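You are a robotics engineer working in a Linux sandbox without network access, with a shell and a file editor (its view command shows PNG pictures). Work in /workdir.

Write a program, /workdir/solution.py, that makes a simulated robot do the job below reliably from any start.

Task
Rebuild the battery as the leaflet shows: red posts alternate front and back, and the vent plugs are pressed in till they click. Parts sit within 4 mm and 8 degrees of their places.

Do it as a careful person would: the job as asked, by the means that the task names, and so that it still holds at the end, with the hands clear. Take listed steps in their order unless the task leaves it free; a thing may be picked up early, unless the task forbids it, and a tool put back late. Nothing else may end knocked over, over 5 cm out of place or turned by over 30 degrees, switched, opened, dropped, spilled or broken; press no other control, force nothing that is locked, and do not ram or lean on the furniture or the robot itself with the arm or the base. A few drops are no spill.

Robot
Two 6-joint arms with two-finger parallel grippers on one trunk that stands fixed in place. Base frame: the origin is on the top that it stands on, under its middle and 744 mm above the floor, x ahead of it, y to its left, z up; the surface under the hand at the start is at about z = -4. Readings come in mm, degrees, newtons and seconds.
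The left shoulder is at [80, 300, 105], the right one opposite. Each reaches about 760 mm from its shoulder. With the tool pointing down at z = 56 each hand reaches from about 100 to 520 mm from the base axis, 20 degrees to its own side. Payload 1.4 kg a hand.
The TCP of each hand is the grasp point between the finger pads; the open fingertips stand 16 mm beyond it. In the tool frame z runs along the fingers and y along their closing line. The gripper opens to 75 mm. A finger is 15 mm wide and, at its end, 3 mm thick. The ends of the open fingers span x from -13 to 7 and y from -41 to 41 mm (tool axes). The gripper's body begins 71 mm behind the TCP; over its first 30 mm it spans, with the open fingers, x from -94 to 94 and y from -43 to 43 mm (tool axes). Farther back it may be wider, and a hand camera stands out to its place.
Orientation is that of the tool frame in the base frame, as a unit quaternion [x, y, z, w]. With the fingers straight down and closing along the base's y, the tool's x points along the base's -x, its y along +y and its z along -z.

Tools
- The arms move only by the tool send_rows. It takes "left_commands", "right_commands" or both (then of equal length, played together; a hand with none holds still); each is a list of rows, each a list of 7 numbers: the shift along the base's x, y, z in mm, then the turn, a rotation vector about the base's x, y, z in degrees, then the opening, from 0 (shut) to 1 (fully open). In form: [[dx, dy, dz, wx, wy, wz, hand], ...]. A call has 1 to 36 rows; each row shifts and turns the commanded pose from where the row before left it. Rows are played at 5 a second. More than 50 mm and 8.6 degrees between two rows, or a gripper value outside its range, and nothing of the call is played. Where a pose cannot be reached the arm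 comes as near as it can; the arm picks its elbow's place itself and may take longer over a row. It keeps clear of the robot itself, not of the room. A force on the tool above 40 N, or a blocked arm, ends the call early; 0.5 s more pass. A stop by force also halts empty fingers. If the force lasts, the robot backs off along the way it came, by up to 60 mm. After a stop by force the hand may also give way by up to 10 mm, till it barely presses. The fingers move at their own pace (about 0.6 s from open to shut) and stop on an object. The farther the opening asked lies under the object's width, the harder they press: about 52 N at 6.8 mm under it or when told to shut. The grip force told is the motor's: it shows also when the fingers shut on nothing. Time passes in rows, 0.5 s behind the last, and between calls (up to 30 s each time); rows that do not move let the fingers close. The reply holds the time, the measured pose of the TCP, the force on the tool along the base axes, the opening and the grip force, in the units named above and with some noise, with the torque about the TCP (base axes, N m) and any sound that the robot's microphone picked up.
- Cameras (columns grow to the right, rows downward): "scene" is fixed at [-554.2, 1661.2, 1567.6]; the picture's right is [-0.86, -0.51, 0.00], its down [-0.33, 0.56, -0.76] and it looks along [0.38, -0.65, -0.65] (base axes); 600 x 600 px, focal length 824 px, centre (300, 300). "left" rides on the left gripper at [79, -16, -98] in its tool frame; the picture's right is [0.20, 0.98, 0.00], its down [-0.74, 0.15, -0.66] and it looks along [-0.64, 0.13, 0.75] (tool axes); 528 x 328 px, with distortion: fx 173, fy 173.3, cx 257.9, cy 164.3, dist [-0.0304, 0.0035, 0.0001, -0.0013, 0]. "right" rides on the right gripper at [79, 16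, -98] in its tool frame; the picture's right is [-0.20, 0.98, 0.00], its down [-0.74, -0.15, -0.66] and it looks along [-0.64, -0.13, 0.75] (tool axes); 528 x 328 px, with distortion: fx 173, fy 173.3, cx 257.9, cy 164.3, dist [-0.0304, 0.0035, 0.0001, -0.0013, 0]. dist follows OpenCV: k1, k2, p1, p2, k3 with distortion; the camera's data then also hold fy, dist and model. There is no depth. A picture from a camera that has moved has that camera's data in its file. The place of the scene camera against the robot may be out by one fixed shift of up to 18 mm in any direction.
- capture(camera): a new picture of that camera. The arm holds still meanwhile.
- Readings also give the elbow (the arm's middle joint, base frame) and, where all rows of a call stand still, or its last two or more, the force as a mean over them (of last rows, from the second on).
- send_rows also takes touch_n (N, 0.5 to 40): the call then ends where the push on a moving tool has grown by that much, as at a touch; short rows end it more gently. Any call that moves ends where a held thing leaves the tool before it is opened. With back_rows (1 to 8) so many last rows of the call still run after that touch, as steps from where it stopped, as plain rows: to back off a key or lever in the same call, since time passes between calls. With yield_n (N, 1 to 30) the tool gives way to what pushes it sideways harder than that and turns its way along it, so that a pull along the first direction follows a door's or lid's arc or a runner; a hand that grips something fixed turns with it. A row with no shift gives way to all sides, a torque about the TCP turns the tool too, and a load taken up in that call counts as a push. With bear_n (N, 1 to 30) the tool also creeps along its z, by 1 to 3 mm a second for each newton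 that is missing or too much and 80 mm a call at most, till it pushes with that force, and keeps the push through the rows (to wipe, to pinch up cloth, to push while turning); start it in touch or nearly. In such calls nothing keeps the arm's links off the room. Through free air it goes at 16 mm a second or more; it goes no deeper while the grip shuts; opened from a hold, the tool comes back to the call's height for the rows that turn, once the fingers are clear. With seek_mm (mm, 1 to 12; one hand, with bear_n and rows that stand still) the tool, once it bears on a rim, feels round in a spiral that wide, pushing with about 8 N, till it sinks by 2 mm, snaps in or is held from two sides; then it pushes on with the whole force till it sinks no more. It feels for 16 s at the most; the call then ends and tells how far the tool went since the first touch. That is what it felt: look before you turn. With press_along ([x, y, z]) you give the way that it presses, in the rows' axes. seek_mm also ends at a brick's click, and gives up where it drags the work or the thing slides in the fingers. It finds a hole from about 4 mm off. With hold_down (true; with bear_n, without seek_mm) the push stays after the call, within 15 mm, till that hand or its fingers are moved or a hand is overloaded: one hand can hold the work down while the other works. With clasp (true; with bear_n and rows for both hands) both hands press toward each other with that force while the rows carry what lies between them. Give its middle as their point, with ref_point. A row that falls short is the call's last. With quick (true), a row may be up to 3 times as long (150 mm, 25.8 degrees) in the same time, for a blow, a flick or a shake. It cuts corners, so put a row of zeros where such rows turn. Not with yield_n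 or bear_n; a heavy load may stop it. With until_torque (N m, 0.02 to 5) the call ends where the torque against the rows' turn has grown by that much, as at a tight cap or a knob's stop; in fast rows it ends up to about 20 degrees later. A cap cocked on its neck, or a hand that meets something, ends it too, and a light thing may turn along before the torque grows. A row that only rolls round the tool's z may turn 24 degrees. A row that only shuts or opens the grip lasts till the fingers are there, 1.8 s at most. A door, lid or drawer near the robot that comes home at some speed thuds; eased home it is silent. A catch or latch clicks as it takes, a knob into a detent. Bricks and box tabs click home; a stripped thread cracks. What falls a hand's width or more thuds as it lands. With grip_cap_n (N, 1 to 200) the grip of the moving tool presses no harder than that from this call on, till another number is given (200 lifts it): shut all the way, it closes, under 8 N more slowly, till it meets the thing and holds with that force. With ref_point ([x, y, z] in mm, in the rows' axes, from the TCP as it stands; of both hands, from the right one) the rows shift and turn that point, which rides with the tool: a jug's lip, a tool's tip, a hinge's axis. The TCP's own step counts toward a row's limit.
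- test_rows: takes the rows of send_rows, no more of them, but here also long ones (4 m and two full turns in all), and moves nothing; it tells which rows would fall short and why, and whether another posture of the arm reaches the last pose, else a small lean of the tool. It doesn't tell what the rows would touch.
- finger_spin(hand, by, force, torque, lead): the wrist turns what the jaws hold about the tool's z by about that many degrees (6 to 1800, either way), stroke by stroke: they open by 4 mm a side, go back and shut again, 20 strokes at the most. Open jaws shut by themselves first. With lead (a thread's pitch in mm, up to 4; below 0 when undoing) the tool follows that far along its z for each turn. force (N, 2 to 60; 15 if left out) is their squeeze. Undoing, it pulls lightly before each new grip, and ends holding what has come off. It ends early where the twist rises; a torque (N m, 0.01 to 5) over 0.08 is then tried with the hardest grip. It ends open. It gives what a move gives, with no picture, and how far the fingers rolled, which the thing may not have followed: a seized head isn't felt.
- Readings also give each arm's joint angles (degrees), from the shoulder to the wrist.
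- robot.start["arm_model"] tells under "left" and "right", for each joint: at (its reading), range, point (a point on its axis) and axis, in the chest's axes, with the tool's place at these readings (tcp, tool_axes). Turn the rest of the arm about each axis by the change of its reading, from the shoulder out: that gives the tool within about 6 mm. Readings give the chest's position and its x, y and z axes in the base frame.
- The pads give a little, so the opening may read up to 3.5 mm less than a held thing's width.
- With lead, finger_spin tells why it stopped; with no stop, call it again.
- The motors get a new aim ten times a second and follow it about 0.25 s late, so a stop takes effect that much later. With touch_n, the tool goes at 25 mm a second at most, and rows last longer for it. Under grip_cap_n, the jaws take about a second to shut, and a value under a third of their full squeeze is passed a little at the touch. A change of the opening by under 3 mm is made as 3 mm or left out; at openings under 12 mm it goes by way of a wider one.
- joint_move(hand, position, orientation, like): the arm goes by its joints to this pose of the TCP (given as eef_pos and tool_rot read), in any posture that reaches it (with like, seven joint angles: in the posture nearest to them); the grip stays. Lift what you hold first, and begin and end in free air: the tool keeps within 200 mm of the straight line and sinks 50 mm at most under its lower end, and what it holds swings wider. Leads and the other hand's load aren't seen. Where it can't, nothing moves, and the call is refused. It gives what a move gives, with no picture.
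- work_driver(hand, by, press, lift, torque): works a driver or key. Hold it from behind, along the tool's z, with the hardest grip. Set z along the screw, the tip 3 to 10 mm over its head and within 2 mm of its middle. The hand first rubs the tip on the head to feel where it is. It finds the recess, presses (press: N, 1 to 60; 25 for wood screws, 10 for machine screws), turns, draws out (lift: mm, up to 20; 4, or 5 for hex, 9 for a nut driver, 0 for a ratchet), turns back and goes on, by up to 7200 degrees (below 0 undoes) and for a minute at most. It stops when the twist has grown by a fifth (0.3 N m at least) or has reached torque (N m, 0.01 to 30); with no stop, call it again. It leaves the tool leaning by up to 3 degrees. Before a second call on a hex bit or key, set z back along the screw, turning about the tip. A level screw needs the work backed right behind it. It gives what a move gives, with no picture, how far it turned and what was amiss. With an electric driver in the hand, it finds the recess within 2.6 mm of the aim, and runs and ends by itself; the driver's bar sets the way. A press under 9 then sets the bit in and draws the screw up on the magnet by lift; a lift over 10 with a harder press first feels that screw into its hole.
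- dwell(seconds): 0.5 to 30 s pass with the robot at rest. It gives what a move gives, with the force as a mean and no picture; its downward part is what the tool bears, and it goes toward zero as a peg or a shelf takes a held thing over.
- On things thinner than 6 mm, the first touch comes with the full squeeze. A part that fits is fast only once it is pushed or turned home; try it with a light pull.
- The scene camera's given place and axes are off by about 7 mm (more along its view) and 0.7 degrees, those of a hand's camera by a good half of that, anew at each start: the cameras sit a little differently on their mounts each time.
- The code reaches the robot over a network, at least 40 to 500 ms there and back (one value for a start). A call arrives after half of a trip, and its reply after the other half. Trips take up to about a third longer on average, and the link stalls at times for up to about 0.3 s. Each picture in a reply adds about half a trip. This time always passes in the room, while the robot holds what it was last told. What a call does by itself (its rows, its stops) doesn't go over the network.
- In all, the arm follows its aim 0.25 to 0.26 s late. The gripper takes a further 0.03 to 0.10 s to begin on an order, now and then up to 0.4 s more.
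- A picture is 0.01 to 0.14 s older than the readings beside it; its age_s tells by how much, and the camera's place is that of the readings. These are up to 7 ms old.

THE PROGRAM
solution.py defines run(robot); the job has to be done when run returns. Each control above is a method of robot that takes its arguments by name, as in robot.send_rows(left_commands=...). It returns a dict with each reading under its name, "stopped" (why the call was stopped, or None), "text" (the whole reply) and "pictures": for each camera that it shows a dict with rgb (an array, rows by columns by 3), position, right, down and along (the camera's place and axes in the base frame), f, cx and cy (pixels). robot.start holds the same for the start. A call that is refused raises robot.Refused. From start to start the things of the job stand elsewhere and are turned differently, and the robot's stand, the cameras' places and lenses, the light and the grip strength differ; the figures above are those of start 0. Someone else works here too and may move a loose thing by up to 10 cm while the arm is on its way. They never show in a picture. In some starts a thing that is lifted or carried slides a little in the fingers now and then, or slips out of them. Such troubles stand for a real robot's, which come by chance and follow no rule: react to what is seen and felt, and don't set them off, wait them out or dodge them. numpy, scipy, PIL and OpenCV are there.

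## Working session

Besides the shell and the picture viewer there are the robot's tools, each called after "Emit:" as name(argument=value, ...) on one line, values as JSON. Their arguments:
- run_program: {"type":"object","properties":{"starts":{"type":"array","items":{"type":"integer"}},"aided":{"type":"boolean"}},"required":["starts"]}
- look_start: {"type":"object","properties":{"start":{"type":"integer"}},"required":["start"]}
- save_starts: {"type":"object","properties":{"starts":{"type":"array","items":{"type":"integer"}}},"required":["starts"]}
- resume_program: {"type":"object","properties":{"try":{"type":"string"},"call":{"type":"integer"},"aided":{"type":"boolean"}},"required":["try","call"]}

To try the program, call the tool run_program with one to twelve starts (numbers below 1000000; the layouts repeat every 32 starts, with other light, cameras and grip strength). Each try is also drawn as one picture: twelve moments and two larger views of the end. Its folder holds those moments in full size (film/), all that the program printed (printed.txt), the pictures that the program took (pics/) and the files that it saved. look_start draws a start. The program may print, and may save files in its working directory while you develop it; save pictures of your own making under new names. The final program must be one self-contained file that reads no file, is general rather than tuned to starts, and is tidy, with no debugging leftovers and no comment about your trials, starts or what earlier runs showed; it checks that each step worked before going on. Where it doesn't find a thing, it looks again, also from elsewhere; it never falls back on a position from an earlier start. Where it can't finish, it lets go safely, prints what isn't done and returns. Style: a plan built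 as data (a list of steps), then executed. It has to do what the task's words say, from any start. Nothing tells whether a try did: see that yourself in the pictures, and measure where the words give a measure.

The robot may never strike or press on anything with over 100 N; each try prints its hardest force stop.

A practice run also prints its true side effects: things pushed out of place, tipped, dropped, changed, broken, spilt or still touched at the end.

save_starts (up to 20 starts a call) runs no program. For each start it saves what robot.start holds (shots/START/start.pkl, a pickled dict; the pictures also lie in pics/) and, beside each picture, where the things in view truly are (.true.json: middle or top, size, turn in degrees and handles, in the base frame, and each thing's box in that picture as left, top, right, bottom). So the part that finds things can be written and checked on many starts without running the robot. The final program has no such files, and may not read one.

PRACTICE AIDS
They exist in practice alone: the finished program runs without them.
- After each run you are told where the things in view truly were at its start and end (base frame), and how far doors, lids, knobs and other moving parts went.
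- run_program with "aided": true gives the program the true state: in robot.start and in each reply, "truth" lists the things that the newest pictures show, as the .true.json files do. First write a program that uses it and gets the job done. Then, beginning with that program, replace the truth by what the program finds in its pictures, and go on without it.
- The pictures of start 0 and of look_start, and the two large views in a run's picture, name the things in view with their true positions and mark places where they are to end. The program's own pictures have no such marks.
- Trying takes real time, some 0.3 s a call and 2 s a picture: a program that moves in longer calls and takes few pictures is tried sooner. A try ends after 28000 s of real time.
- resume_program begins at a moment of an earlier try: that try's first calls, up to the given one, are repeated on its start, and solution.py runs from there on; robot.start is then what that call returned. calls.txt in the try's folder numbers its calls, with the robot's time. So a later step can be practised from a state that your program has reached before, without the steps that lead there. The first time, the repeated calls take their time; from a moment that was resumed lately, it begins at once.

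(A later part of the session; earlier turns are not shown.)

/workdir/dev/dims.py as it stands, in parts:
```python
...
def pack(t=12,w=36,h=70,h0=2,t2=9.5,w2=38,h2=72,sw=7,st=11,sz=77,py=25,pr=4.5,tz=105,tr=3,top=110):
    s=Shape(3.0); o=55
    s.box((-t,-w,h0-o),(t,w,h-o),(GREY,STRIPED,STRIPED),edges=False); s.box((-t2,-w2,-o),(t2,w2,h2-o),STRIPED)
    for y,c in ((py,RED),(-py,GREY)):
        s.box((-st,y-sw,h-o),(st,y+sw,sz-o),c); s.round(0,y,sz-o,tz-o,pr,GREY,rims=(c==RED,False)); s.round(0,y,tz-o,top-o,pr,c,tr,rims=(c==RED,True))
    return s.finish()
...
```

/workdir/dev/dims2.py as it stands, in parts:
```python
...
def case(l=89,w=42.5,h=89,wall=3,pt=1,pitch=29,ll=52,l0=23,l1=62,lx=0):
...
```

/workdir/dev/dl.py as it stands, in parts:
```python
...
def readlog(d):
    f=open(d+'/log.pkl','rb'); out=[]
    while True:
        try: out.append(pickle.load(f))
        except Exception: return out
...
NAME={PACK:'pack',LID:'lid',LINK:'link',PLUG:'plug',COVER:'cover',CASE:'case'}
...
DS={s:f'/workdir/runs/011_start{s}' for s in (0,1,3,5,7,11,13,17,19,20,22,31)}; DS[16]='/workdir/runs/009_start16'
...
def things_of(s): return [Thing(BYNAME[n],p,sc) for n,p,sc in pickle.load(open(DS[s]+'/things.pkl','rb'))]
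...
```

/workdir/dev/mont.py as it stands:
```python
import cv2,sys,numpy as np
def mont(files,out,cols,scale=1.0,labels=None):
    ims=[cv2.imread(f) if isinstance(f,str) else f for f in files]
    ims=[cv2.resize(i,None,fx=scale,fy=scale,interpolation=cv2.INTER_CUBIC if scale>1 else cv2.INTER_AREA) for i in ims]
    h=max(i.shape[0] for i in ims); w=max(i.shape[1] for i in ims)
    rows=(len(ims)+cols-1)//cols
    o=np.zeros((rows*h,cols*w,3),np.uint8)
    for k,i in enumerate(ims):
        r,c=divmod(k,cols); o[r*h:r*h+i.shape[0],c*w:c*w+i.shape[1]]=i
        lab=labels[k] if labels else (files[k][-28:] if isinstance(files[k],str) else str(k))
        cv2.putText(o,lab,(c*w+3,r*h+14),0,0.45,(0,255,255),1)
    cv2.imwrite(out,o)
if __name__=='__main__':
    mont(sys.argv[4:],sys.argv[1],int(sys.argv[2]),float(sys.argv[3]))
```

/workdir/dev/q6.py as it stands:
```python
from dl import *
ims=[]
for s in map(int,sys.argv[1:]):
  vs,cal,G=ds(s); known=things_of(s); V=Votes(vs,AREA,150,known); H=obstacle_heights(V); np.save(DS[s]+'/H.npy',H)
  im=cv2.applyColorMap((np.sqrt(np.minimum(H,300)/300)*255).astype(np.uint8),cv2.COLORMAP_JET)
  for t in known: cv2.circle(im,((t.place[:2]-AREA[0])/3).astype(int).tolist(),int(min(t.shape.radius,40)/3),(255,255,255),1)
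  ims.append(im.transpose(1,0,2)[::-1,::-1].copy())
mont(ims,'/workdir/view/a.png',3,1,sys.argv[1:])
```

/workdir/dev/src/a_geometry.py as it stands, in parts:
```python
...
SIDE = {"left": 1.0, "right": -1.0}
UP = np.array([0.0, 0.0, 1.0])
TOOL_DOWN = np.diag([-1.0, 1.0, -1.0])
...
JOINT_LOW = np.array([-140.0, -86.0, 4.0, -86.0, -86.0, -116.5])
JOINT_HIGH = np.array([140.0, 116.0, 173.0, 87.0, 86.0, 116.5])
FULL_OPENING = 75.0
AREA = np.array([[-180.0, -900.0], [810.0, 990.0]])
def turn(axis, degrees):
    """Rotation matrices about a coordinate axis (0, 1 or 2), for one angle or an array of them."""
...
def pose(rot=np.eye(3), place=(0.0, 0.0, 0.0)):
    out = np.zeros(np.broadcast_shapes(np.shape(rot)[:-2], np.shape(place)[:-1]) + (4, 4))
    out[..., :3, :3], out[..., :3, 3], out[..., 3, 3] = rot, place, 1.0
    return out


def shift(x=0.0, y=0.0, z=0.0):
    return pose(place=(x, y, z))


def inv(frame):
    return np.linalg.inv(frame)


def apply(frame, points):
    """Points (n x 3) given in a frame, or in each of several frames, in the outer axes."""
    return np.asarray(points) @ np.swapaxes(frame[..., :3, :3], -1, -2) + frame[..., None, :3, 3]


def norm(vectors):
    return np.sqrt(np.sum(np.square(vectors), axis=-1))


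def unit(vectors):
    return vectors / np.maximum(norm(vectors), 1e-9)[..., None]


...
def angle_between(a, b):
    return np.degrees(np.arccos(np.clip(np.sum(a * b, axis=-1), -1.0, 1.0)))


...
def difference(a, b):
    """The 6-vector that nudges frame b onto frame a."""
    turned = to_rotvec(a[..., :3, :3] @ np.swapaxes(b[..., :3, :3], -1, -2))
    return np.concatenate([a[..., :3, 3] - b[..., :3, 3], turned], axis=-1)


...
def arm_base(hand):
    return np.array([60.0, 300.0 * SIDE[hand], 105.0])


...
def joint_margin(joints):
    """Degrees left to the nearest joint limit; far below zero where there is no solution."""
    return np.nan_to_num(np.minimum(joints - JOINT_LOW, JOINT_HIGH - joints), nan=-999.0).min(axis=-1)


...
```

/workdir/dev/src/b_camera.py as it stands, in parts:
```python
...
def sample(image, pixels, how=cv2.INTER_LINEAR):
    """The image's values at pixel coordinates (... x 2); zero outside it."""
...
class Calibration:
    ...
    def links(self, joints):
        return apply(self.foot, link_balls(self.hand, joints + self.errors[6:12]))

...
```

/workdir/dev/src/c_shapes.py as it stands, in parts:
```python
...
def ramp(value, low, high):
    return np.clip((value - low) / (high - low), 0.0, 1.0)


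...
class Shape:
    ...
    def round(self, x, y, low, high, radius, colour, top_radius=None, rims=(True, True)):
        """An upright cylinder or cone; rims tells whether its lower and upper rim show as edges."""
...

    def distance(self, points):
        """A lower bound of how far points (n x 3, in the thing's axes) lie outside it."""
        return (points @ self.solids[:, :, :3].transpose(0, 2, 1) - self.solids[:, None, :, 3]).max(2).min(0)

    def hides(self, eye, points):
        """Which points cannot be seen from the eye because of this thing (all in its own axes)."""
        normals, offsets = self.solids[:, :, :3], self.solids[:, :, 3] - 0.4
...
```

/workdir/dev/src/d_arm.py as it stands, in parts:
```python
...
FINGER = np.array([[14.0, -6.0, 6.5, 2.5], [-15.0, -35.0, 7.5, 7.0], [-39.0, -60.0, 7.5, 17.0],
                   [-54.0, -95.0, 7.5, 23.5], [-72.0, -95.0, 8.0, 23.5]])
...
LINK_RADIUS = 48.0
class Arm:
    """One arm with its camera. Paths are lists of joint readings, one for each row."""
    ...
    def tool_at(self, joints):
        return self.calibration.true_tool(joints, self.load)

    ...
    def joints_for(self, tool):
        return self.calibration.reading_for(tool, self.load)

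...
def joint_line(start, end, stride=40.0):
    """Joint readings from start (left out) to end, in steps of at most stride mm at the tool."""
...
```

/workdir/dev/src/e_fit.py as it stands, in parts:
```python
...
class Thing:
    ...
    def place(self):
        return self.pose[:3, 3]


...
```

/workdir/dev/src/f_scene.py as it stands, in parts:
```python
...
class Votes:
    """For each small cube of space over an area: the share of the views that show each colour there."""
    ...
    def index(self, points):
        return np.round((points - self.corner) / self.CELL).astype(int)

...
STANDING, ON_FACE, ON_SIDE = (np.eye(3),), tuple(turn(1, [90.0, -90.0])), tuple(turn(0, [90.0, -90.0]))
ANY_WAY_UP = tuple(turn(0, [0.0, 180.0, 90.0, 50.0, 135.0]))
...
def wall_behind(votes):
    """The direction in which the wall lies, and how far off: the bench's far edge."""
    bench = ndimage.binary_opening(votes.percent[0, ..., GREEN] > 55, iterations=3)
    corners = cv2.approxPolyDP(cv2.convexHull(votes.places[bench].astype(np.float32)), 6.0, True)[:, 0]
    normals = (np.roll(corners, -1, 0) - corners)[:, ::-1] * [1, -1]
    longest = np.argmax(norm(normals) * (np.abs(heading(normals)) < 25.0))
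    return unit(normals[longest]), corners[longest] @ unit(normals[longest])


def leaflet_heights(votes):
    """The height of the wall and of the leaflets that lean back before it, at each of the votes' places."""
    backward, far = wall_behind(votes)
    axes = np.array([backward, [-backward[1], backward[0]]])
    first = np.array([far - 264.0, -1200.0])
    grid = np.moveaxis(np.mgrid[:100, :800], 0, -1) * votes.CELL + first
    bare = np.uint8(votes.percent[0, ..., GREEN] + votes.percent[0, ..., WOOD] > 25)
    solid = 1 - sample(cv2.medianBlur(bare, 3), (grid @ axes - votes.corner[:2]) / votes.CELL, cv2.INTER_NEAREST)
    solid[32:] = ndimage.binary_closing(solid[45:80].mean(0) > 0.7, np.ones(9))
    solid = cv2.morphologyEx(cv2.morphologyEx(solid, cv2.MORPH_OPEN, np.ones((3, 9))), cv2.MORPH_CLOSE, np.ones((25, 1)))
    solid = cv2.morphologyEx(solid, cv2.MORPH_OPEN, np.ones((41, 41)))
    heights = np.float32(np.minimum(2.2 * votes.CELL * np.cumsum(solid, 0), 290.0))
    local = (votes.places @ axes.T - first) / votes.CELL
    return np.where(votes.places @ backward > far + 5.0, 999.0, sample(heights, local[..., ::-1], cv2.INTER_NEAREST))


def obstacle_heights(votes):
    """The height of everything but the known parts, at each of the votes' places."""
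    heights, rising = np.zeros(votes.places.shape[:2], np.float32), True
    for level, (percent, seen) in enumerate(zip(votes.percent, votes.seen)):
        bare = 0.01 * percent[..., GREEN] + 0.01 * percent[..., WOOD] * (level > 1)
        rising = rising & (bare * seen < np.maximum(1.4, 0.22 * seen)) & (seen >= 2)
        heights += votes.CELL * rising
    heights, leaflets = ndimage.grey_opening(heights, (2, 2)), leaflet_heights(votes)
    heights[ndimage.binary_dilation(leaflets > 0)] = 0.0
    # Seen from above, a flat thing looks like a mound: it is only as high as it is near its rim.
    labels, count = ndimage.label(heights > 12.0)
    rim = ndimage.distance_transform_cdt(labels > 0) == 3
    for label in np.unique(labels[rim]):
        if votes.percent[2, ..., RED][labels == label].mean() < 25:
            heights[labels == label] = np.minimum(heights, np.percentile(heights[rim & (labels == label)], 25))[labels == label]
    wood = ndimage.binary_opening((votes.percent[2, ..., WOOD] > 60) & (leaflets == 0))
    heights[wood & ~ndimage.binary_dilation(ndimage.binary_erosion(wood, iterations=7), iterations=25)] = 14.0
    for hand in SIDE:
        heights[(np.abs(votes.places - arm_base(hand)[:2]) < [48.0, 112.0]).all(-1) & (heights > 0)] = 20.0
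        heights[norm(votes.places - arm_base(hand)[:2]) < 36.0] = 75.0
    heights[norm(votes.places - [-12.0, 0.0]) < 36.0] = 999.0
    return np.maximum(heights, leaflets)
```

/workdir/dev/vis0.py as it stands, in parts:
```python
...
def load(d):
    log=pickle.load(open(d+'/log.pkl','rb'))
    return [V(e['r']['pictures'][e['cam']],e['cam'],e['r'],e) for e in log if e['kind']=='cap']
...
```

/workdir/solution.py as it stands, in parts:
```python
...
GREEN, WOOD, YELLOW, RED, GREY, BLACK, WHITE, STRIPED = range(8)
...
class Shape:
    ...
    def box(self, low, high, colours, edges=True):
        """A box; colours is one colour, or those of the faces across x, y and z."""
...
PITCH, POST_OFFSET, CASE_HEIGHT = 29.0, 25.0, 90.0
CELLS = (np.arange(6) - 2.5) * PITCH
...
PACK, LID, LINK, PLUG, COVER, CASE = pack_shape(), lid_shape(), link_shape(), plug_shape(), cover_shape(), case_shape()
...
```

View /workdir/view/a.png

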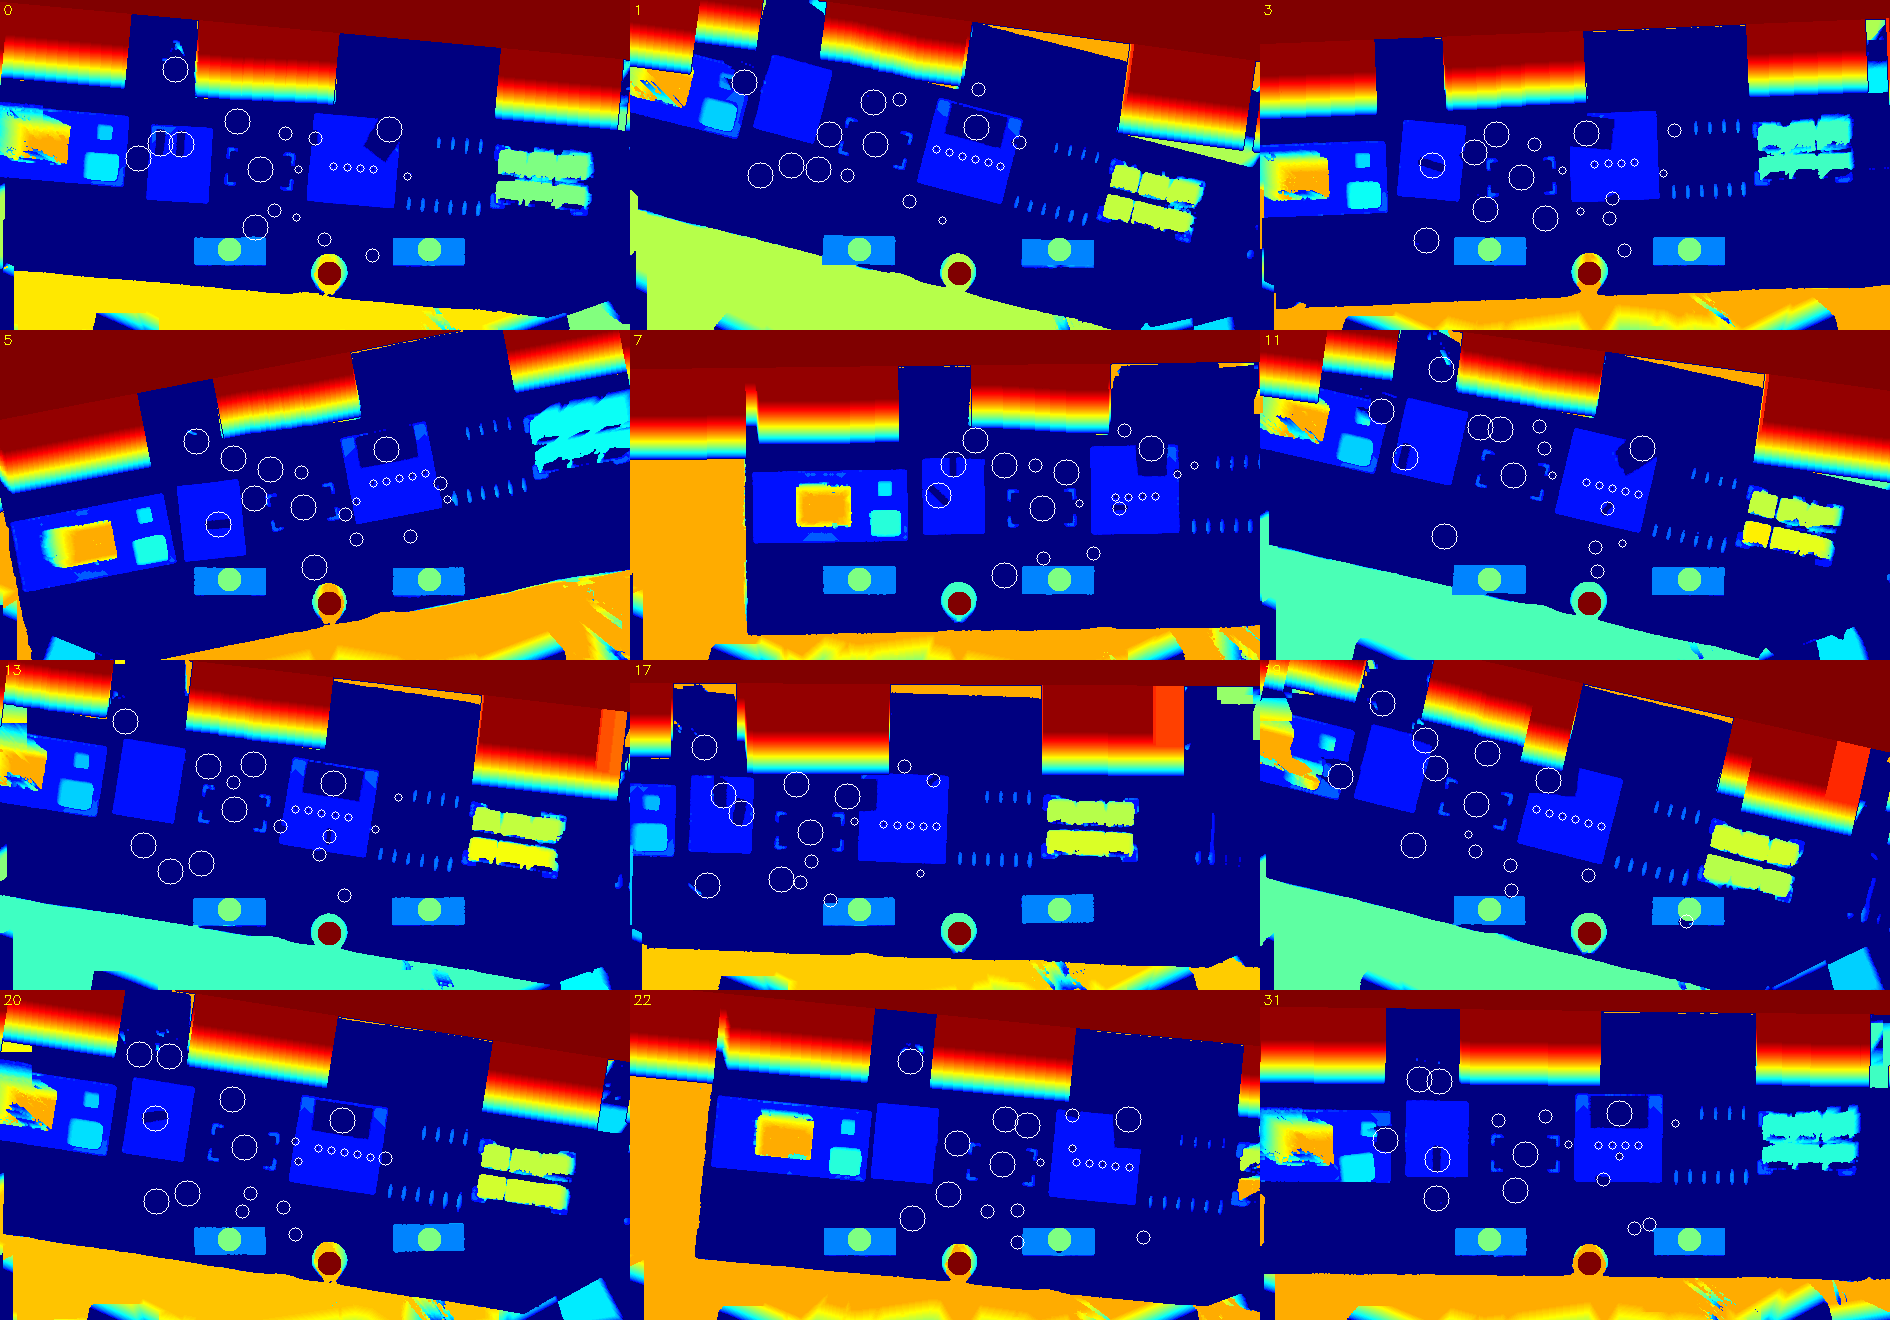

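```bash
cd /workdir/dev; python - <<'E'
s=open('src/f_scene.py').read()
a=s.index("    corners = cv2.approxPolyDP"); b=s.index("def leaflet_heights")
s=s[:a]+'''    edge = votes.places[bench & ~np.roll(bench, -1, 1)]
    ways = turn(2, np.arange(-25.0, 25.1, 0.25))[:, :2, 0]
    counts = np.array([np.histogram(edge @ way, np.arange(640.0, 820.0, 2.0))[0] for way in ways], float)
    best, step = np.unravel_index(np.argmax(ndimage.gaussian_filter1d(counts, 1.0)), counts.shape)
    return ways[best], 642.0 + 2.0 * step


'''+s[b:]
a=s.index("    # Seen from above, a flat"); b=s.index("    wood = ndimage.binary_opening")
s=s[:a]+'''    heights[(votes.places[..., 0] < 60.0) & (norm(votes.places) > 60.0)] = 0.0
    # Seen from above, a small flat thing looks like a mound: it is only as high as it is near its rim.
    labels = ndimage.label(heights > 12.0)[0]
    rim = ndimage.distance_transform_cdt(labels > 0) == 3
    for thing in (labels == label for label in np.unique(labels[rim])):
        if thing.sum() < 1500 and votes.percent[2, ..., RED][thing].mean() < 25:
            heights[thing] = np.minimum(heights[thing], np.percentile(heights[rim & thing], 25))
'''+s[b:]
s=s.replace("""        heights[(np.abs(votes.places - arm_base(hand)[:2]) < [48.0, 112.0]).all(-1) & (heights > 0)] = 20.0
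""","""        plate = np.abs(votes.places - arm_base(hand)[:2]) < [48.0, 114.0]
        heights[plate.all(-1) & (votes.percent[0, ..., GREEN] < 30)] = 20.0
""")
s=s.replace("""    heights[wood & ~ndimage.binary_dilation(ndimage.binary_erosion(wood, iterations=7), iterations=25)] = 14.0
""","""    pieces = ndimage.label(wood)[0]
    heights[wood & (np.bincount(pieces.ravel())[pieces] < 150)] = 13.0
""")
open('src/f_scene.py','w').write(s)
E
cat > src/g_world.py <<'E'


class World:
    """What is on the bench: the known things and the distance to everything else."""

    FAR = 72.0

    def __init__(self, things, heights):
        self.things, self.heights = things, heights
        cell, back = Votes.CELL, round(self.FAR / Votes.CELL)
        flat = [cv2.distanceTransform(np.uint8(heights < cell * max(level, 1)), cv2.DIST_L2, 5) for level in range(125)]
        squares = [np.int16(np.minimum(np.maximum(cell * each - 1.5, 0.0), self.FAR) ** 2) for each in flat]
        self.field = np.zeros((len(flat),) + heights.shape, np.uint8)
        for level, nearest in enumerate(squares):
            for down in range(1, min(level, back) + 1):
                nearest = np.minimum(nearest, squares[level - down] + round(cell * down) ** 2)
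            self.field[level] = np.sqrt(nearest)

    def room(self, points, wanted, without=()):
        """For each set of points (n x m x 3): the least by which they have more room than wanted (up to 10 mm)."""
        cubes = np.round((points - np.append(AREA[0], 0.0)) / Votes.CELL).astype(int)
        room = self.field.ravel()[np.clip(cubes, 0, np.array(self.field.shape[::-1]) - 1) @ self.field.strides[::-1]]
        room = np.minimum(np.minimum(room, points[..., 2]) - wanted, 10.0).min(1)
        low, high = (points - wanted[:, None]).min(1), (points + wanted[:, None]).max(1)
        for thing in self.things:
            shape = thing.shape
            near = np.flatnonzero((norm(np.clip(thing.place, low, high) - thing.place) < shape.radius + room) & (room > -5.0))
            if len(near) and thing not in without:
                local = apply(inv(thing.pose), points[near])
                boxed = norm(local - np.clip(local, shape.low, shape.high))
                which, point = np.nonzero(boxed - wanted < room[near, None])
                if len(which):
                    distance = np.maximum(shape.distance(local[which, point]), np.where(boxed > 0, boxed, -9.0)[which, point])
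                    np.minimum.at(room, near[which], distance - wanted[point])
        return room


def lattice(low, high, spacing):
    """Points on the surface of a box."""
    steps = [np.linspace(a, b, int(np.ceil(abs(b - a) / spacing)) + 1) for a, b in zip(low, high)]
    points = np.stack(np.meshgrid(*steps), -1).reshape(-1, 3)
    return points[(np.isclose(points, low) | np.isclose(points, high)).any(1)]


def gripper_hull(opening):
    """Points on the gripper in tool axes, each with the room that it needs (n x 4)."""
    pieces = []
    for z in (14.0, 10.0, 5.0, 0.0, -7.0, -15.0, -24.0, -34.0, -44.0, -54.0):
        back, front, thickness = (np.interp(-z, -FINGER[:, 0], FINGER[:, k]) for k in (1, 2, 3))
        ring = lattice((back, opening / 2, z), (front, opening / 2 + thickness, z), 8.0 - 0.25 * z)
        pieces += [(ring * [1, side, 1], 1.8 - 0.07 * z) for side in (-1, 1)]
    pieces += [(lattice((-87, -34, -76), (0, 34, -76), 18.0), 16.0), (lattice((-82, -10, -98), (-82, 10, -98), 20.0), 20.0),
               (lattice((-44, 0, -150), (-44, 0, -110), 20.0), 36.0), (lattice((0, 0, -120), (60, 0, -120), 20.0), 22.0),
               (lattice((86, -17, -110), (86, 17, -110), 20.0), 27.0)]
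    return np.vstack([np.column_stack([points, np.full(len(points), room)]) for points, room in pieces])
E
python q6.py 16; python q6.py 0 1 3 5 7 11 13 17 19 20 22 31; python -c "
import cv2; i=cv2.imread('/workdir/view/a.png'); cv2.imwrite('/workdir/view/a.png',cv2.resize(i,None,fx=.6,fy=.6,interpolation=cv2.INTER_AREA))"
```

```text
(no output)
```

View /workdir/view/a.png

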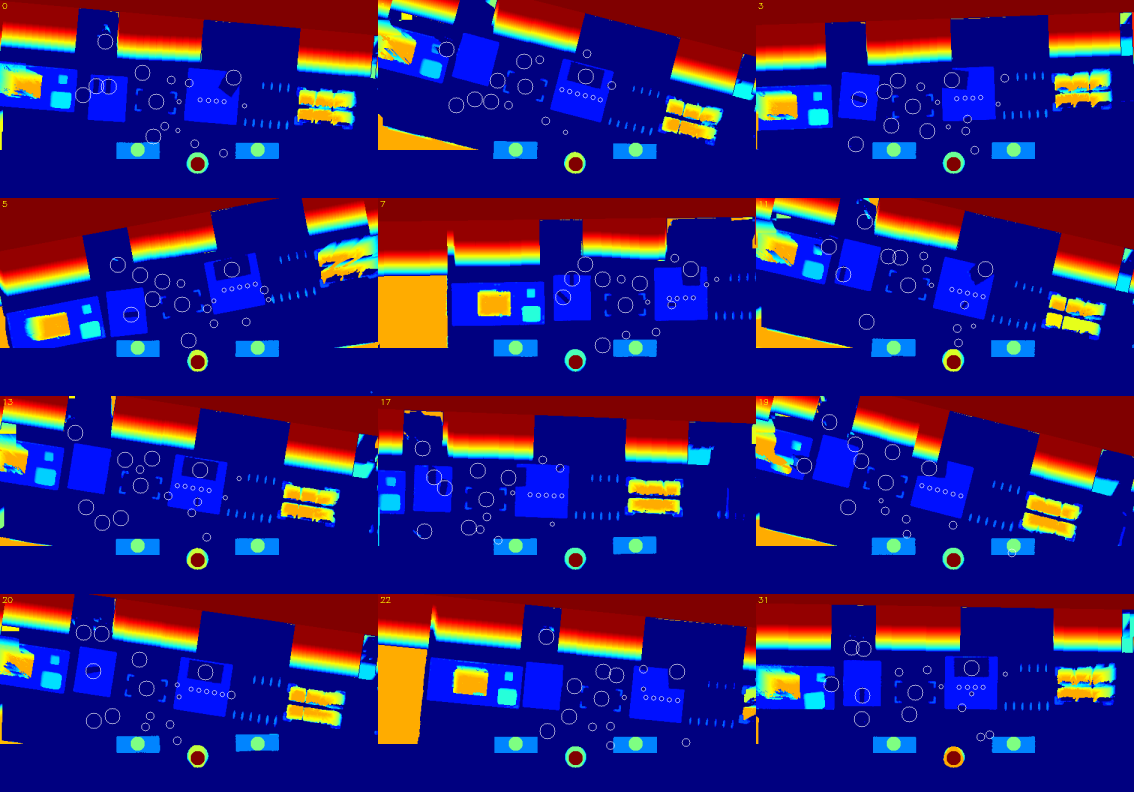

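```bash
cd /workdir/dev; python - <<'E'
s=open('src/f_scene.py').read()
s=s.replace("""    solid = 1 - sample(cv2.medianBlur(bare, 3), (grid @ axes - votes.corner[:2]) / votes.CELL, cv2.INTER_NEAREST)
    solid[32:] = ndimage.binary_closing(solid[45:80].mean(0) > 0.7, np.ones(9))
""","""    cubes = (grid @ axes - votes.corner[:2]) / votes.CELL
    solid = 1 - sample(cv2.medianBlur(bare, 3), cubes, cv2.INTER_NEAREST)
    solid[:22] &= sample(votes.seen[0], cubes[:22], cv2.INTER_NEAREST) >= 2
    solid[32:] = ndimage.binary_closing(solid[45:80].mean(0) > 0.7, np.ones(9))
""")
open('src/f_scene.py','w').write(s)
E
cat > src/h_plan.py <<'E'


# --------------------------------------------------------------------------------------------------
# Choosing grips and routes
# --------------------------------------------------------------------------------------------------


@dataclass(eq=False)
class Grip:
    """A way to hold a part: the tool's pose in the part's axes, and the opening before and in the hold."""
    tool: np.ndarray
    opening: float
    width: float
    cost: float


def pinches(point, closings, tilts, depths, width, spare, cost=0.0):
    """Grips at a point of a part. The fingers close along level lines of these headings, lean by these
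    tilts from the part's top and reach so deep beyond the point; the first depth is the best."""
    return [Grip(pose(turn(2, closing + flip - 90.0) @ turn(1, tilt) @ TOOL_DOWN, point) @ shift(z=depth - FINGER[0, 0]),
                 width + spare, width, cost + 1.5 * rank)
            for closing in closings for flip in (0.0, 180.0) for tilt in tilts for rank, depth in enumerate(depths)]


def fan(widest, step):
    return np.arange(-widest, min(widest + 1.0, 180.0), step)


def pack_grips():
    grips = pinches((0, 0, 6), [0], fan(60, 10), (8, 3), 23.0, 16.0)
    grips += pinches((0, 0, -22), [0], fan(180, 20), (8,), 23.0, 16.0, 2.0)
    grips += pinches((0, 0, 36), [90], fan(120, 10), (7, 3), 59.0, 14.0, 3.0)
    for side in (-1, 1):
        grips += pinches((0, 22 * side, 6), [0], fan(120, 15), (8,), 23.0, 16.0, 1.5)
        grips += pinches((0, POST_OFFSET * side, 42), [0, 30, 60, 90, 120, 150], fan(75, 15), (8,), 9.0, 18.0, 5.0)
    return grips


def link_grips():
    grips = pinches((0, 0, 0), [0], fan(180, 15), (4, 1.5, -1), 45.0, 9.0)
    for side in (-1, 1):
        for top in (0, 180):
            grips += pinches((side * PITCH / 2, 0, 0), [60, 90, 120], top + fan(30, 15), (4, 1.5, -1), 16.0, 10.0, 1.0)
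    return grips


ROUND = np.arange(0.0, 180.0, 22.5)
GRIPS = {
    PACK: pack_grips(),
    LINK: link_grips(),
    LID: (pinches((0, 0, 7), [0], fan(45, 15), (3.5, 1), 46.0, 8.0)
          + [grip for x in CELLS[2:4] for grip in pinches((x, 0, 7), [60, 90, 120], fan(45, 15), (3.5, 1), 17.0, 14.0, 2.0)]),
    PLUG: pinches((0, 0, 4.2), ROUND, fan(180, 15), (4.5, 2, -0.5), 17.8, 9.0),
    COVER: pinches((0, 0, 3), ROUND, fan(180, 15), (7, 4, 0), 17.8, 10.0),
}
ANY_TURN = pose(turn(2, np.arange(0.0, 360.0, 22.5)))
SYMMETRIES = {PACK: ANY_TURN[:1], LID: ANY_TURN[::8], PLUG: ANY_TURN, COVER: ANY_TURN,
              LINK: np.vstack([ANY_TURN[::8], ANY_TURN[::8] @ pose(turn(0, 180.0))])}
LIFT = 35.0


def arm_room(world, arm, joints, hull, without=()):
    """The room that the arm and the hull (points in tool axes, and the room they need) have to spare."""
    points = apply(arm.tool_at(joints), hull[:, :3])
    balls = arm.calibration.links(joints)
    own = np.concatenate([balls[:, :7:2], np.broadcast_to(arm_base(arm.hand), balls[:, :1].shape)], 1)
    outer = np.flatnonzero(hull[:, 3] > 10.0)[::2]
    room = (norm(points[:, outer, None] - own[:, None]).min(2) - hull[outer, 3]).min(1) - 45.0
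    points = np.concatenate([points, balls[:, 10:]], 1)
    wanted = np.append(hull[:, 3], np.full(balls.shape[1] - 10, LINK_RADIUS))
    beside = (norm(points[..., :2] - arm_base(arm.hand)[:2] * [1, -1]) - wanted).min(1) - 70.0
    return np.minimum(world.room(points, wanted, without), np.minimum(room, beside))


def posture_costs(arm, tools, rises):
    """How awkward it is to hold the tool so and to raise it by so much; infinite where that can't be done."""
    margin = np.minimum(joint_margin(arm.joints_for(tools)), joint_margin(arm.joints_for(lifted(tools, rises))))
    tilt = angle_between(tools[..., :3, 2], -UP)
    return np.where((margin > 2.0) & (tilt < 76.0) & (np.abs(tools[..., 2, 1]) < 0.5),
                    (tilt / 25.0) ** 2 + 0.25 * np.maximum(8.0 - margin, 0.0), np.inf)


def crowding_costs(world, arm, tools, openings, rises, without):
    """How tight it is for the gripper at these poses and on its way up from them; infinite where it would touch."""
    costs = np.zeros(len(tools))
    for opening in set(openings):
        which = np.flatnonzero(np.equal(openings, opening))
        _, first, same = np.unique(np.round(tools[which].reshape(-1, 16), 2) + 0.0, True, True, axis=0)
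        room, hull = np.full(len(first), 10.0), gripper_hull(opening)
        for share in (0.0, 0.4, 1.0):
            free = np.flatnonzero(room >= 0.0)
            if len(free):
                joints = arm.joints_for(lifted(tools, share * rises)[which[first[free]]])
                room[free] = np.minimum(room[free], arm_room(world, arm, joints, hull, without))
        costs[which] = np.where(room < 0.0, np.inf, 4.0 / (1.0 + np.abs(room)))[same.ravel()]
    return costs


@dataclass
class Move:
    """One part taken from where it is to a goal, in one grip."""
    cost: float
    arm: Arm
    grip: Grip
    goal: np.ndarray


class Planner:
    """Finds the moves that are open for one thing."""

    def __init__(self, world, arms, thing, ignored=(), shunned=()):
        self.world, self.thing, self.without = world, thing, (thing, *ignored)
        grips = np.array(GRIPS[thing.shape])
        tools = thing.pose @ np.array([grip.tool for grip in grips])
        self.starts = []
        for arm in arms:
            costs = posture_costs(arm, tools, LIFT) + [grip.cost for grip in grips]
            for hand, tool in shunned:
                steps = difference(tools, tool)
                costs += 8.0 * (hand == arm.hand) * ramp(-norm(steps[:, 3:]) - norm(steps[:, :3]), -50.0, -5.0)
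            able = np.flatnonzero(np.isfinite(costs))
            costs[able] += crowding_costs(world, arm, tools[able], [grip.opening for grip in grips[able]], LIFT, self.without)
            able = np.flatnonzero(np.isfinite(costs))
            if len(able):
                self.starts.append((arm, grips[able], costs[able]))

    def moves(self, goals, entry, weight, checks):
        """The best move to each of these poses, best first. The part enters its goal over the last entry mm."""
        found = []
        for arm, grips, start_costs in self.starts:
            tools = goals[:, None] @ np.array([grip.tool for grip in grips])
            short = release_height(self.thing.shape, tools, entry)
            tools, rises = lifted(tools, short), np.maximum(entry + 14.0 - short, 25.0)
            costs = start_costs + weight * posture_costs(arm, tools, rises) + np.where(short < 42.0, 0.05 * short, np.inf)
            goal, grip = np.nonzero(np.isfinite(costs) & (np.argsort(np.argsort(costs, 1), 1) < checks))
            costs = costs[goal, grip] + crowding_costs(self.world, arm, tools[goal, grip],
                                                       [each.width + 5.0 for each in grips[grip]], rises[goal, grip], self.without)
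            for k in set(goal[np.isfinite(costs)]):
                best = np.argmin(np.where(goal == k, costs, np.inf))
                found.append(Move(costs[best], arm, grips[grip[best]], goals[k]))
        return sorted(found, key=lambda move: move.cost)


def release_height(shape, tools, entry):
    """How far above its seat a part is let go: the fingers don't fit into a cell beside a pack."""
    tips = apply(tools, [(x, 0.0, FINGER[0, 0]) for x in FINGER[0, 1:3]])[..., 2].min(-1)
    return np.maximum(CASE_HEIGHT + 2.0 - tips, 0.0) * (shape is PACK and entry > 0)


def free_spots(world, thing, near, count):
    """Places on the bare bench with room around them, the nearest to a point first."""
    spots = np.mgrid[130:480:20, -520:640:20, 9:10].reshape(3, -1).T.astype(float)
    room = world.distance(spots * [1, 1, 0]).astype(float)
    for other in world.things:
        if other is not thing:
            local = apply(inv(other.pose), spots)
            room = np.minimum(room, norm(local - np.clip(local, other.shape.low, other.shape.high)))
    need = min(norm(thing.shape.high[:2]) + 18.0, world.FAR)
    costs, chosen = np.where(room >= need, norm(spots - near) - 4.0 * room, np.inf), []
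    while len(chosen) < count and np.isfinite(costs.min()):
        chosen.append(spots[np.argmin(costs)] * [1, 1, 0])
        costs[norm(spots - chosen[-1]) < 70.0] = np.inf
    return np.array(chosen).reshape(-1, 3)


def resting_poses(shape, spots):
    """Poses in which a part can be put down on these spots."""
    rests = ANY_WAY_UP[:3:2] if shape in (PLUG, COVER) else STANDING
    turns = turn(2, np.arange(0.0, 360.0, 30.0))
    return np.array([pose(each @ rest, spot - UP * (shape.skin[:, :3] @ rest[2]).min())
                     for spot in spots for rest in rests for each in turns]).reshape(-1, 4, 4)


def next_move(world, arms, thing, seat, entry, shunned):
    """The move that takes the thing to its seat, or else to a spot where it can be gripped anew.

    Returns the move (or None) and whether it ends in the seat."""
    planner, seats = Planner(world, arms, thing, shunned=shunned), seat @ SYMMETRIES[thing.shape]
    checks = 300 // len(seats)
    direct = planner.moves(seats, entry, 2.0, checks)
    best, total, final = (direct[0], direct[0].cost, True) if direct else (None, np.inf, False)
    if total > 20.0:
        stops = planner.moves(resting_poses(thing.shape, free_spots(world, thing, 0.7 * seat[:3, 3] + 0.3 * thing.place, 9)), 0.0, 1.0, 6)
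        stops.sort(key=lambda move: move.cost - 8.0 * move.goal[2, 2])
        for move in stops[:24:2]:
            if move.cost + 10.0 < total:
                onward = Planner(world, arms, Thing(thing.shape, move.goal), [thing]).moves(seats, entry, 2.0, checks // 3)
                cost = move.cost + (onward[0].cost if onward else 60.0 + 0.05 * norm(move.goal[:3, 3] - seat[:3, 3]))
                if cost < total:
                    best, total, final = move, cost, False
    return best, final


def route(world, arm, end, hull, without=()):
    """A path from where the arm is to these joint readings, raised as far as it takes to keep clear."""
    hull = hull + [0.0, 0.0, 0.0, 10.0]

    def leg(*stops):
        path = np.vstack([joint_line(a, b, 16.0) for a, b in zip(stops, stops[1:])])
        return len(path) + 0.15 * np.sum((10.0 - arm_room(world, arm, path, hull, without)) ** 2), list(stops)

    def raised(joints, height):
        higher = arm.joints_for(lifted(arm.tool_at(joints), height))
        return joints if np.isnan(higher).any() else np.clip(higher, JOINT_LOW + 1.0, JOINT_HIGH - 1.0)

    def climb(joints, share):
        options = (raised(joints, height) for height in (0.0, 45.0, 100.0))
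        return [leg(joints, via, via + share * (HIGH - via) * [0, 1, 1, 1, 1, 0]) for via in options]

    best = (np.inf, None)
    for share in (0.0, 0.3, 0.6, 1.0):
        descents = climb(end, share)
        for up, first in climb(arm.aim, share):
            for down, last in descents:
                if up + down + len(joint_line(first[-1], last[-1], 16.0)) < best[0]:
                    best = min(best, (up + down + leg(first[-1], last[-1])[0], first + last[::-1]), key=lambda each: each[0])
    stops = best[1]
    return np.vstack([joint_line(a, b) for a, b in zip(stops, stops[1:]) if norm(a - b) > 0.2] + [end])
E
python - <<'E'
s=open('/workdir/dev/src/g_world.py').read()
s=s.replace("""    def room(self, points, wanted, without=()):
""","""    def distance(self, points):
        cubes = np.round((points - np.append(AREA[0], 0.0)) / Votes.CELL).astype(int)
        return self.field.ravel()[np.clip(cubes, 0, np.array(self.field.shape[::-1]) - 1) @ self.field.strides[::-1]]

    def room(self, points, wanted, without=()):
""").replace("""(up to 10 mm).\"\"\"
        cubes = np.round((points - np.append(AREA[0], 0.0)) / Votes.CELL).astype(int)
        room = self.field.ravel()[np.clip(cubes, 0, np.array(self.field.shape[::-1]) - 1) @ self.field.strides[::-1]]
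        room = np.minimum(np.minimum(room, points[..., 2]) - wanted, 10.0).min(1)
""","""(up to 10 mm).\"\"\"
        room = np.minimum(np.minimum(self.distance(points) - wanted, 4.0 * (points[..., 2] - wanted)), 10.0).min(1)
""")
open('/workdir/dev/src/g_world.py','w').write(s)
s=open('/workdir/dev/src/a_geometry.py').read()
s=s.replace("""def inv(frame):""","""def lifted(frame, height):
    return pose(frame[..., :3, :3], frame[..., :3, 3] + np.multiply.outer(height, UP))


def inv(frame):""").replace("FULL_OPENING = 75.0","HIGH = np.array([0.0, -5.0, 85.0, 80.0, 0.0, 0.0])\nFULL_OPENING = 75.0")
open('/workdir/dev/src/a_geometry.py','w').write(s)
E
cat > src/i_steps.py <<'E'


# --------------------------------------------------------------------------------------------------
# The plan
# --------------------------------------------------------------------------------------------------


@dataclass(eq=False)
class Step:
    """One part to fit: its seat in the case's axes, how deep it enters there, and whether it must click."""
    name: str
    shape: Shape
    seat: np.ndarray
    entry: float
    clicks: bool = False


def build_plan():
    """The leaflet's steps. Cell 1 is at the plus end and has its red post in front."""
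    plan = [Step(f"plate pack of cell {k + 1}", PACK, pose(turn(2, 180.0 * (k + 1)), (x, 0.0, -32.0)), 87.0)
            for k, x in enumerate(CELLS)]
    plan.append(Step("lid", LID, shift(z=2.0), 23.0))
    plan += [Step(f"link of cells {k + 1} and {k + 2}", LINK, shift(x + PITCH / 2, POST_OFFSET * (-1) ** k, 9.5), 19.0)
             for k, x in enumerate(CELLS[:-1])]
    plan += [Step(f"vent plug of cell {k + 1}", PLUG, shift(x, 0.0, 15.3), 9.2, True) for k, x in enumerate(CELLS)]
    plan.append(Step("plus terminal cover", COVER, shift(CELLS[0], -POST_OFFSET, 14.5), 19.0))
    return plan
E
cat > q7.py <<'E'
from dl import *
class FR:
    def __init__(s,d): s.start=readlog(d)[0][2]
for s in map(int,sys.argv[1:]):
  Ps,err,G=pickle.load(open(DS[s]+'/cal.pkl','rb')); r=FR(DS[s]); arms=[Arm(r,h) for h in SIDE]
  for a in arms: a.calibration.errors=err[a.hand]
  th=[t for t in things_of(s) if t.score>.45]; t0=time.time(); W=World(th,np.load(DS[s]+'/H.npy')); case=th[0]; loose=th[1:]; o='== %d %.1f\n'%(s,time.time()-t0)
  for t in loose:
    if t.shape in (PLUG,COVER):
        z=t.pose[:3,2]; x=unit(np.cross(UP,z)); t.pose=pose(np.column_stack([x,np.cross(z,x),z]),t.place)
  for st in build_plan():
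    seat=case.pose@st.seat; c=sorted([t for t in loose if t.shape is st.shape],key=lambda t:norm(t.place-case.place)+500*(t.pose[2,2]<.9))
    if not c: o+=' none'; continue
    t=c[0]; loose.remove(t); t0=time.time(); o+=' %s(%d)'%(NAME[t.shape][:2],angle_between(t.pose[:3,2],UP))
    for k in range(4):
        m,fin=next_move(W,arms,t,seat,st.entry,())
        if m is None: o+='FAIL%s'%t.place.round(); t.pose=seat; break
        o+='%s%d:%d>%d/%.0f'%(m.arm.hand[0],m.grip.width,angle_between((t.pose@m.grip.tool)[:3,2],-UP),angle_between((m.goal@m.grip.tool)[:3,2],-UP),m.cost); t.pose=m.goal
        if fin: break
        o+='+'
    if time.time()-t0>2: o+='[%.0fs]'%(time.time()-t0)
  print(o,flush=True)
E
python q6.py 19; python q7.py 16 0 1 3 5 7 11 > o1 & python q7.py 13 17 19 20 22 31 > o2; wait; cat o1 o2
```

```text
== 16 0.4
 pa(0)r23:20>20/7 pa(0)r59:20>19/9 pa(0)r23:19>20/7 pa(0)r23:20>20/7 pa(0)l59:30>30/10 pa(0)l9:44>45/18 li(0)r46:14>15/2 li(2)r16:2>0/4+l45:14>15/6 li(5)l45:9>15/7 li(2)r45:14>15/6 li(1)r45:1>0/4 li(2)r16:14>14/6 pl(2)r17:17>15/3 pl(1)r17:14>15/3 pl(2)r17:2>0/3 pl(1)r17:1>0/2 pl(6)r17:6>0/2 pl(1)r17:1>0/2 co(0)r17:14>15/2
== 0 0.4
 pa(0)l23:10>9/5 pa(0)l23:10>9/5 pa(0)l23:9>9/5 pa(0)l9:15>14/11 pa(0)l9:14>14/10 pa(0)l23:45>44/16 li(6)r17:42>45/14 li(1)l16:1>0/8 li(7)l16:7>0/5 li(3)l45:3>0/4 li(3)l16:17>14/7 li(2)l16:2>0/7 pl(7)l17:7>0/2 pl(2)l17:2>0/2 pl(2)l17:2>0/2 pl(0)l17:0>0/2 pl(5)l17:11>14/3 pl(177)FAIL[ 282. -233.   14.] co(2)l17:2>0/2
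== 1 0.3
 pa(0)l23:0>0/2+l23:10>9/5 pa(0)l23:10>9/5 pa(0)l23:0>0/1+l23:10>9/5 pa(0)l9:14>15/12 pa(0)l23:9>9/5 pa(73)FAIL[563. 646.  26.] li(0)l46:14>14/3 li(4)l16:17>15/6 li(2)l16:2>0/6 li(1)l45:13>14/5 li(0)l16:30>30/10 li(12)r45:12>0/3+l45:14>14/5 pl(2)l17:2>0/2 pl(2)l17:2>0/2 pl(0)l17:0>0/2 pl(0)l17:0>0/2 pl(1)l17:1>0/2 pl(5)l17:10>14/3 co(1)l17:13>14/2
== 3 0.3
 pa(0)r9:75>74/35 pa(0)l23:0>0/1+r9:75>74/35[2s] pa(7)l23:7>0/1+l9:75>74/35[3s] pa(0)l9:75>74/35 pa(0)l23:0>0/1+r9:75>74/35[3s] pa(90)l9:33>59/13+l9:75>74/35[2s] li(6)l46:17>14/3 li(0)l16:14>15/7 li(2)l45:2>0/6 li(2)l45:2>0/5 li(4)r16:28>29/10 li(1)r16:31>29/10 pl(7)l17:7>0/4 pl(1)l17:13>14/3 pl(0)l17:15>14/3 pl(4)l17:10>14/2 pl(2)l17:15>14/3 pl(4)l17:27>29/6 co(0)l17:14>14/2
== 5 0.3
 pa(0)l23:14>15/9 pa(0)l23:10>10/5 pa(0)l59:19>19/8 pa(0)l23:10>10/6 pa(0)l23:10>10/7 pa(91)FAIL[424. 289.  12.] li(0)r46:29>30/6 li(1)l16:1>0/4 li(1)r45:45>45/19 li(1)l45:1>0/4 li(4)r16:11>15/6 li(4)r45:19>15/7 pl(0)l17:15>15/3 pl(2)r17:27>30/6 pl(6)r17:8>15/4 pl(2)r17:13>15/3 pl(3)r17:12>15/3 pl(91)l17:46>45/13 co(82)r17:22>60/16
== 7 0.3
 pa(0)l9:75>75/35 pa(0)r23:0>0/1+r9:75>75/35[3s] pa(0)r23:0>0/1+l9:75>75/35[3s] pa(0)r9:75>74/36 pa(0)r9:75>74/35 pa(80)FAIL[477. -47.  21.] li(7)r17:7>14/5 li(3)r45:3>0/4 li(4)FAIL[ 125. -250.    5.] li(0)r45:15>15/5 li(2)r45:2>0/6 li(2)r16:12>14/5+r45:0>0/3 pl(5)r17:5>0/2 pl(4)r17:4>0/2 pl(4)r17:4>0/2 pl(5)r17:5>0/2 pl(5)r17:5>0/2 pl(145)FAIL[ 291. -359.   13.] co(4)r17:4>0/2
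== 11 0.3
 pa(0)l23:10>9/5 pa(0)l23:10>9/5 pa(0)l23:0>0/1+l23:10>9/5 pa(0)l9:30>29/13 pa(0)l9:45>45/12+l23:10>9/5 pa(71)FAIL[564. 625.  28.] li(6)r17:40>45/13 li(0)l16:0>0/5 li(2)l45:14>14/6 li(1)l16:1>0/6 li(0)l45:0>0/4 li(2)r16:17>14/5+l45:14>14/5 pl(2)l17:16>15/3 pl(0)l17:0>0/2 pl(0)l17:0>0/2 pl(3)l17:3>0/2 pl(4)l17:4>0/2 pl(2)l17:15>14/3 co(0)l17:14>14/2
== 13 0.4
 pa(0)l23:10>10/1+l23:10>9/7 pa(0)l23:9>9/5 pa(0)l23:0>0/1+l23:10>9/5 pa(0)l23:0>0/1+l23:10>9/5 pa(0)l9:60>59/25 pa(90)FAIL[492. 365.  12.] li(0)l46:14>14/2 li(9)FAIL[442. 290.   7.] li(7)l16:8>15/6 li(9)l45:5>14/6 li(7)l45:7>0/5 li(4)l16:4>0/6 pl(1)l17:1>0/2 pl(4)l17:4>0/2 pl(1)l17:1>0/2 pl(5)l17:5>0/2 pl(1)l17:1>0/2 pl(0)l17:14>14/3 co(1)l17:45>44/12
== 17 0.4
 pa(0)l23:10>10/1+l9:75>74/35 pa(0)l23:0>0/1+l9:75>74/35[2s] pa(0)l9:75>74/35 pa(0)l23:30>29/5+l9:75>74/35[2s] pa(0)l9:74>74/34 pa(0)l9:60>59/17+l9:75>74/35[2s] li(4)l46:4>0/2 li(2)l16:32>29/11 li(2)l45:2>0/4 li(5)l45:5>0/5 li(2)l45:2>0/4 none pl(2)l17:17>14/5 pl(2)l17:13>14/3 pl(3)l17:3>0/2 pl(4)l17:4>0/2 pl(1)l17:1>0/2 pl(8)l17:8>0/2 co(1)l17:1>0/2
== 19 0.4
 pa(0)l59:29>29/11 pa(0)l23:20>19/2+l23:10>9/6 pa(0)l9:14>14/13 pa(0)l23:30>29/12 pa(0)l23:60>59/12+l23:10>9/6 pa(80)FAIL[460. 748.  23.] li(1)l46:14>14/2 li(3)l16:3>0/5 li(2)l16:2>0/4 li(4)l16:4>0/10 li(4)l45:4>0/4 none pl(1)l17:16>14/3 pl(1)l17:13>14/3 pl(0)l17:0>0/2 pl(0)l17:0>0/2 pl(1)l17:1>0/2 pl(2)l17:2>0/2 co(0)l17:15>14/2
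== 20 0.3
 pa(0)l9:15>14/13 pa(0)l9:14>14/13 pa(0)l23:9>9/6 pa(0)l23:10>9/6 pa(0)l59:39>40/10+l23:10>9/6 pa(1)l23:40>39/13 li(0)l46:14>14/2 li(3)l45:3>0/5 li(6)l16:6>0/5 li(4)l45:4>0/4 li(2)l16:2>0/5 li(89)FAIL[ 306. -168.    8.] pl(6)l17:6>0/2 pl(0)l17:0>0/2 pl(3)l17:3>0/2 pl(3)l17:3>0/2 pl(7)l17:7>0/2 pl(3)l17:11>14/3 co(1)l17:1>0/2
== 22 0.3
 pa(0)r23:20>20/7 pa(0)r59:19>19/9 pa(0)r23:9>10/6 pa(0)r23:10>10/6 pa(0)l9:45>45/12+r23:10>10/6 pa(92)FAIL[348.   7.  12.] li(7)r46:9>15/2 li(1)r16:13>14/8 li(4)r45:10>15/4 li(0)r16:30>29/8+r45:0>0/6 li(4)r16:13>14/6 li(0)r45:15>15/5 pl(0)r17:14>15/3 pl(1)r17:14>15/3 pl(5)r17:11>15/3 pl(2)r17:14>15/3 pl(2)r17:12>15/3 pl(172)FAIL[ 292. -243.   11.] co(0)r17:14>15/3
== 31 0.3
 pa(0)l23:10>9/6 pa(0)l9:30>29/14 pa(0)l23:9>9/6 pa(0)l23:20>19/7 pa(0)l59:40>39/17 pa(70)FAIL[358. 614.  29.] li(0)l46:29>29/6 li(1)l16:1>0/5 li(5)l45:5>0/6 li(7)l16:7>0/6 li(0)l16:0>0/6 li(2)l16:2>0/7 pl(3)l17:11>14/3 pl(3)l17:14>14/3 pl(5)l17:13>14/3 pl(7)l17:23>29/5 pl(3)r17:30>29/6 pl(88)FAIL[348.  63.   9.] co(1)l17:13>14/3
```

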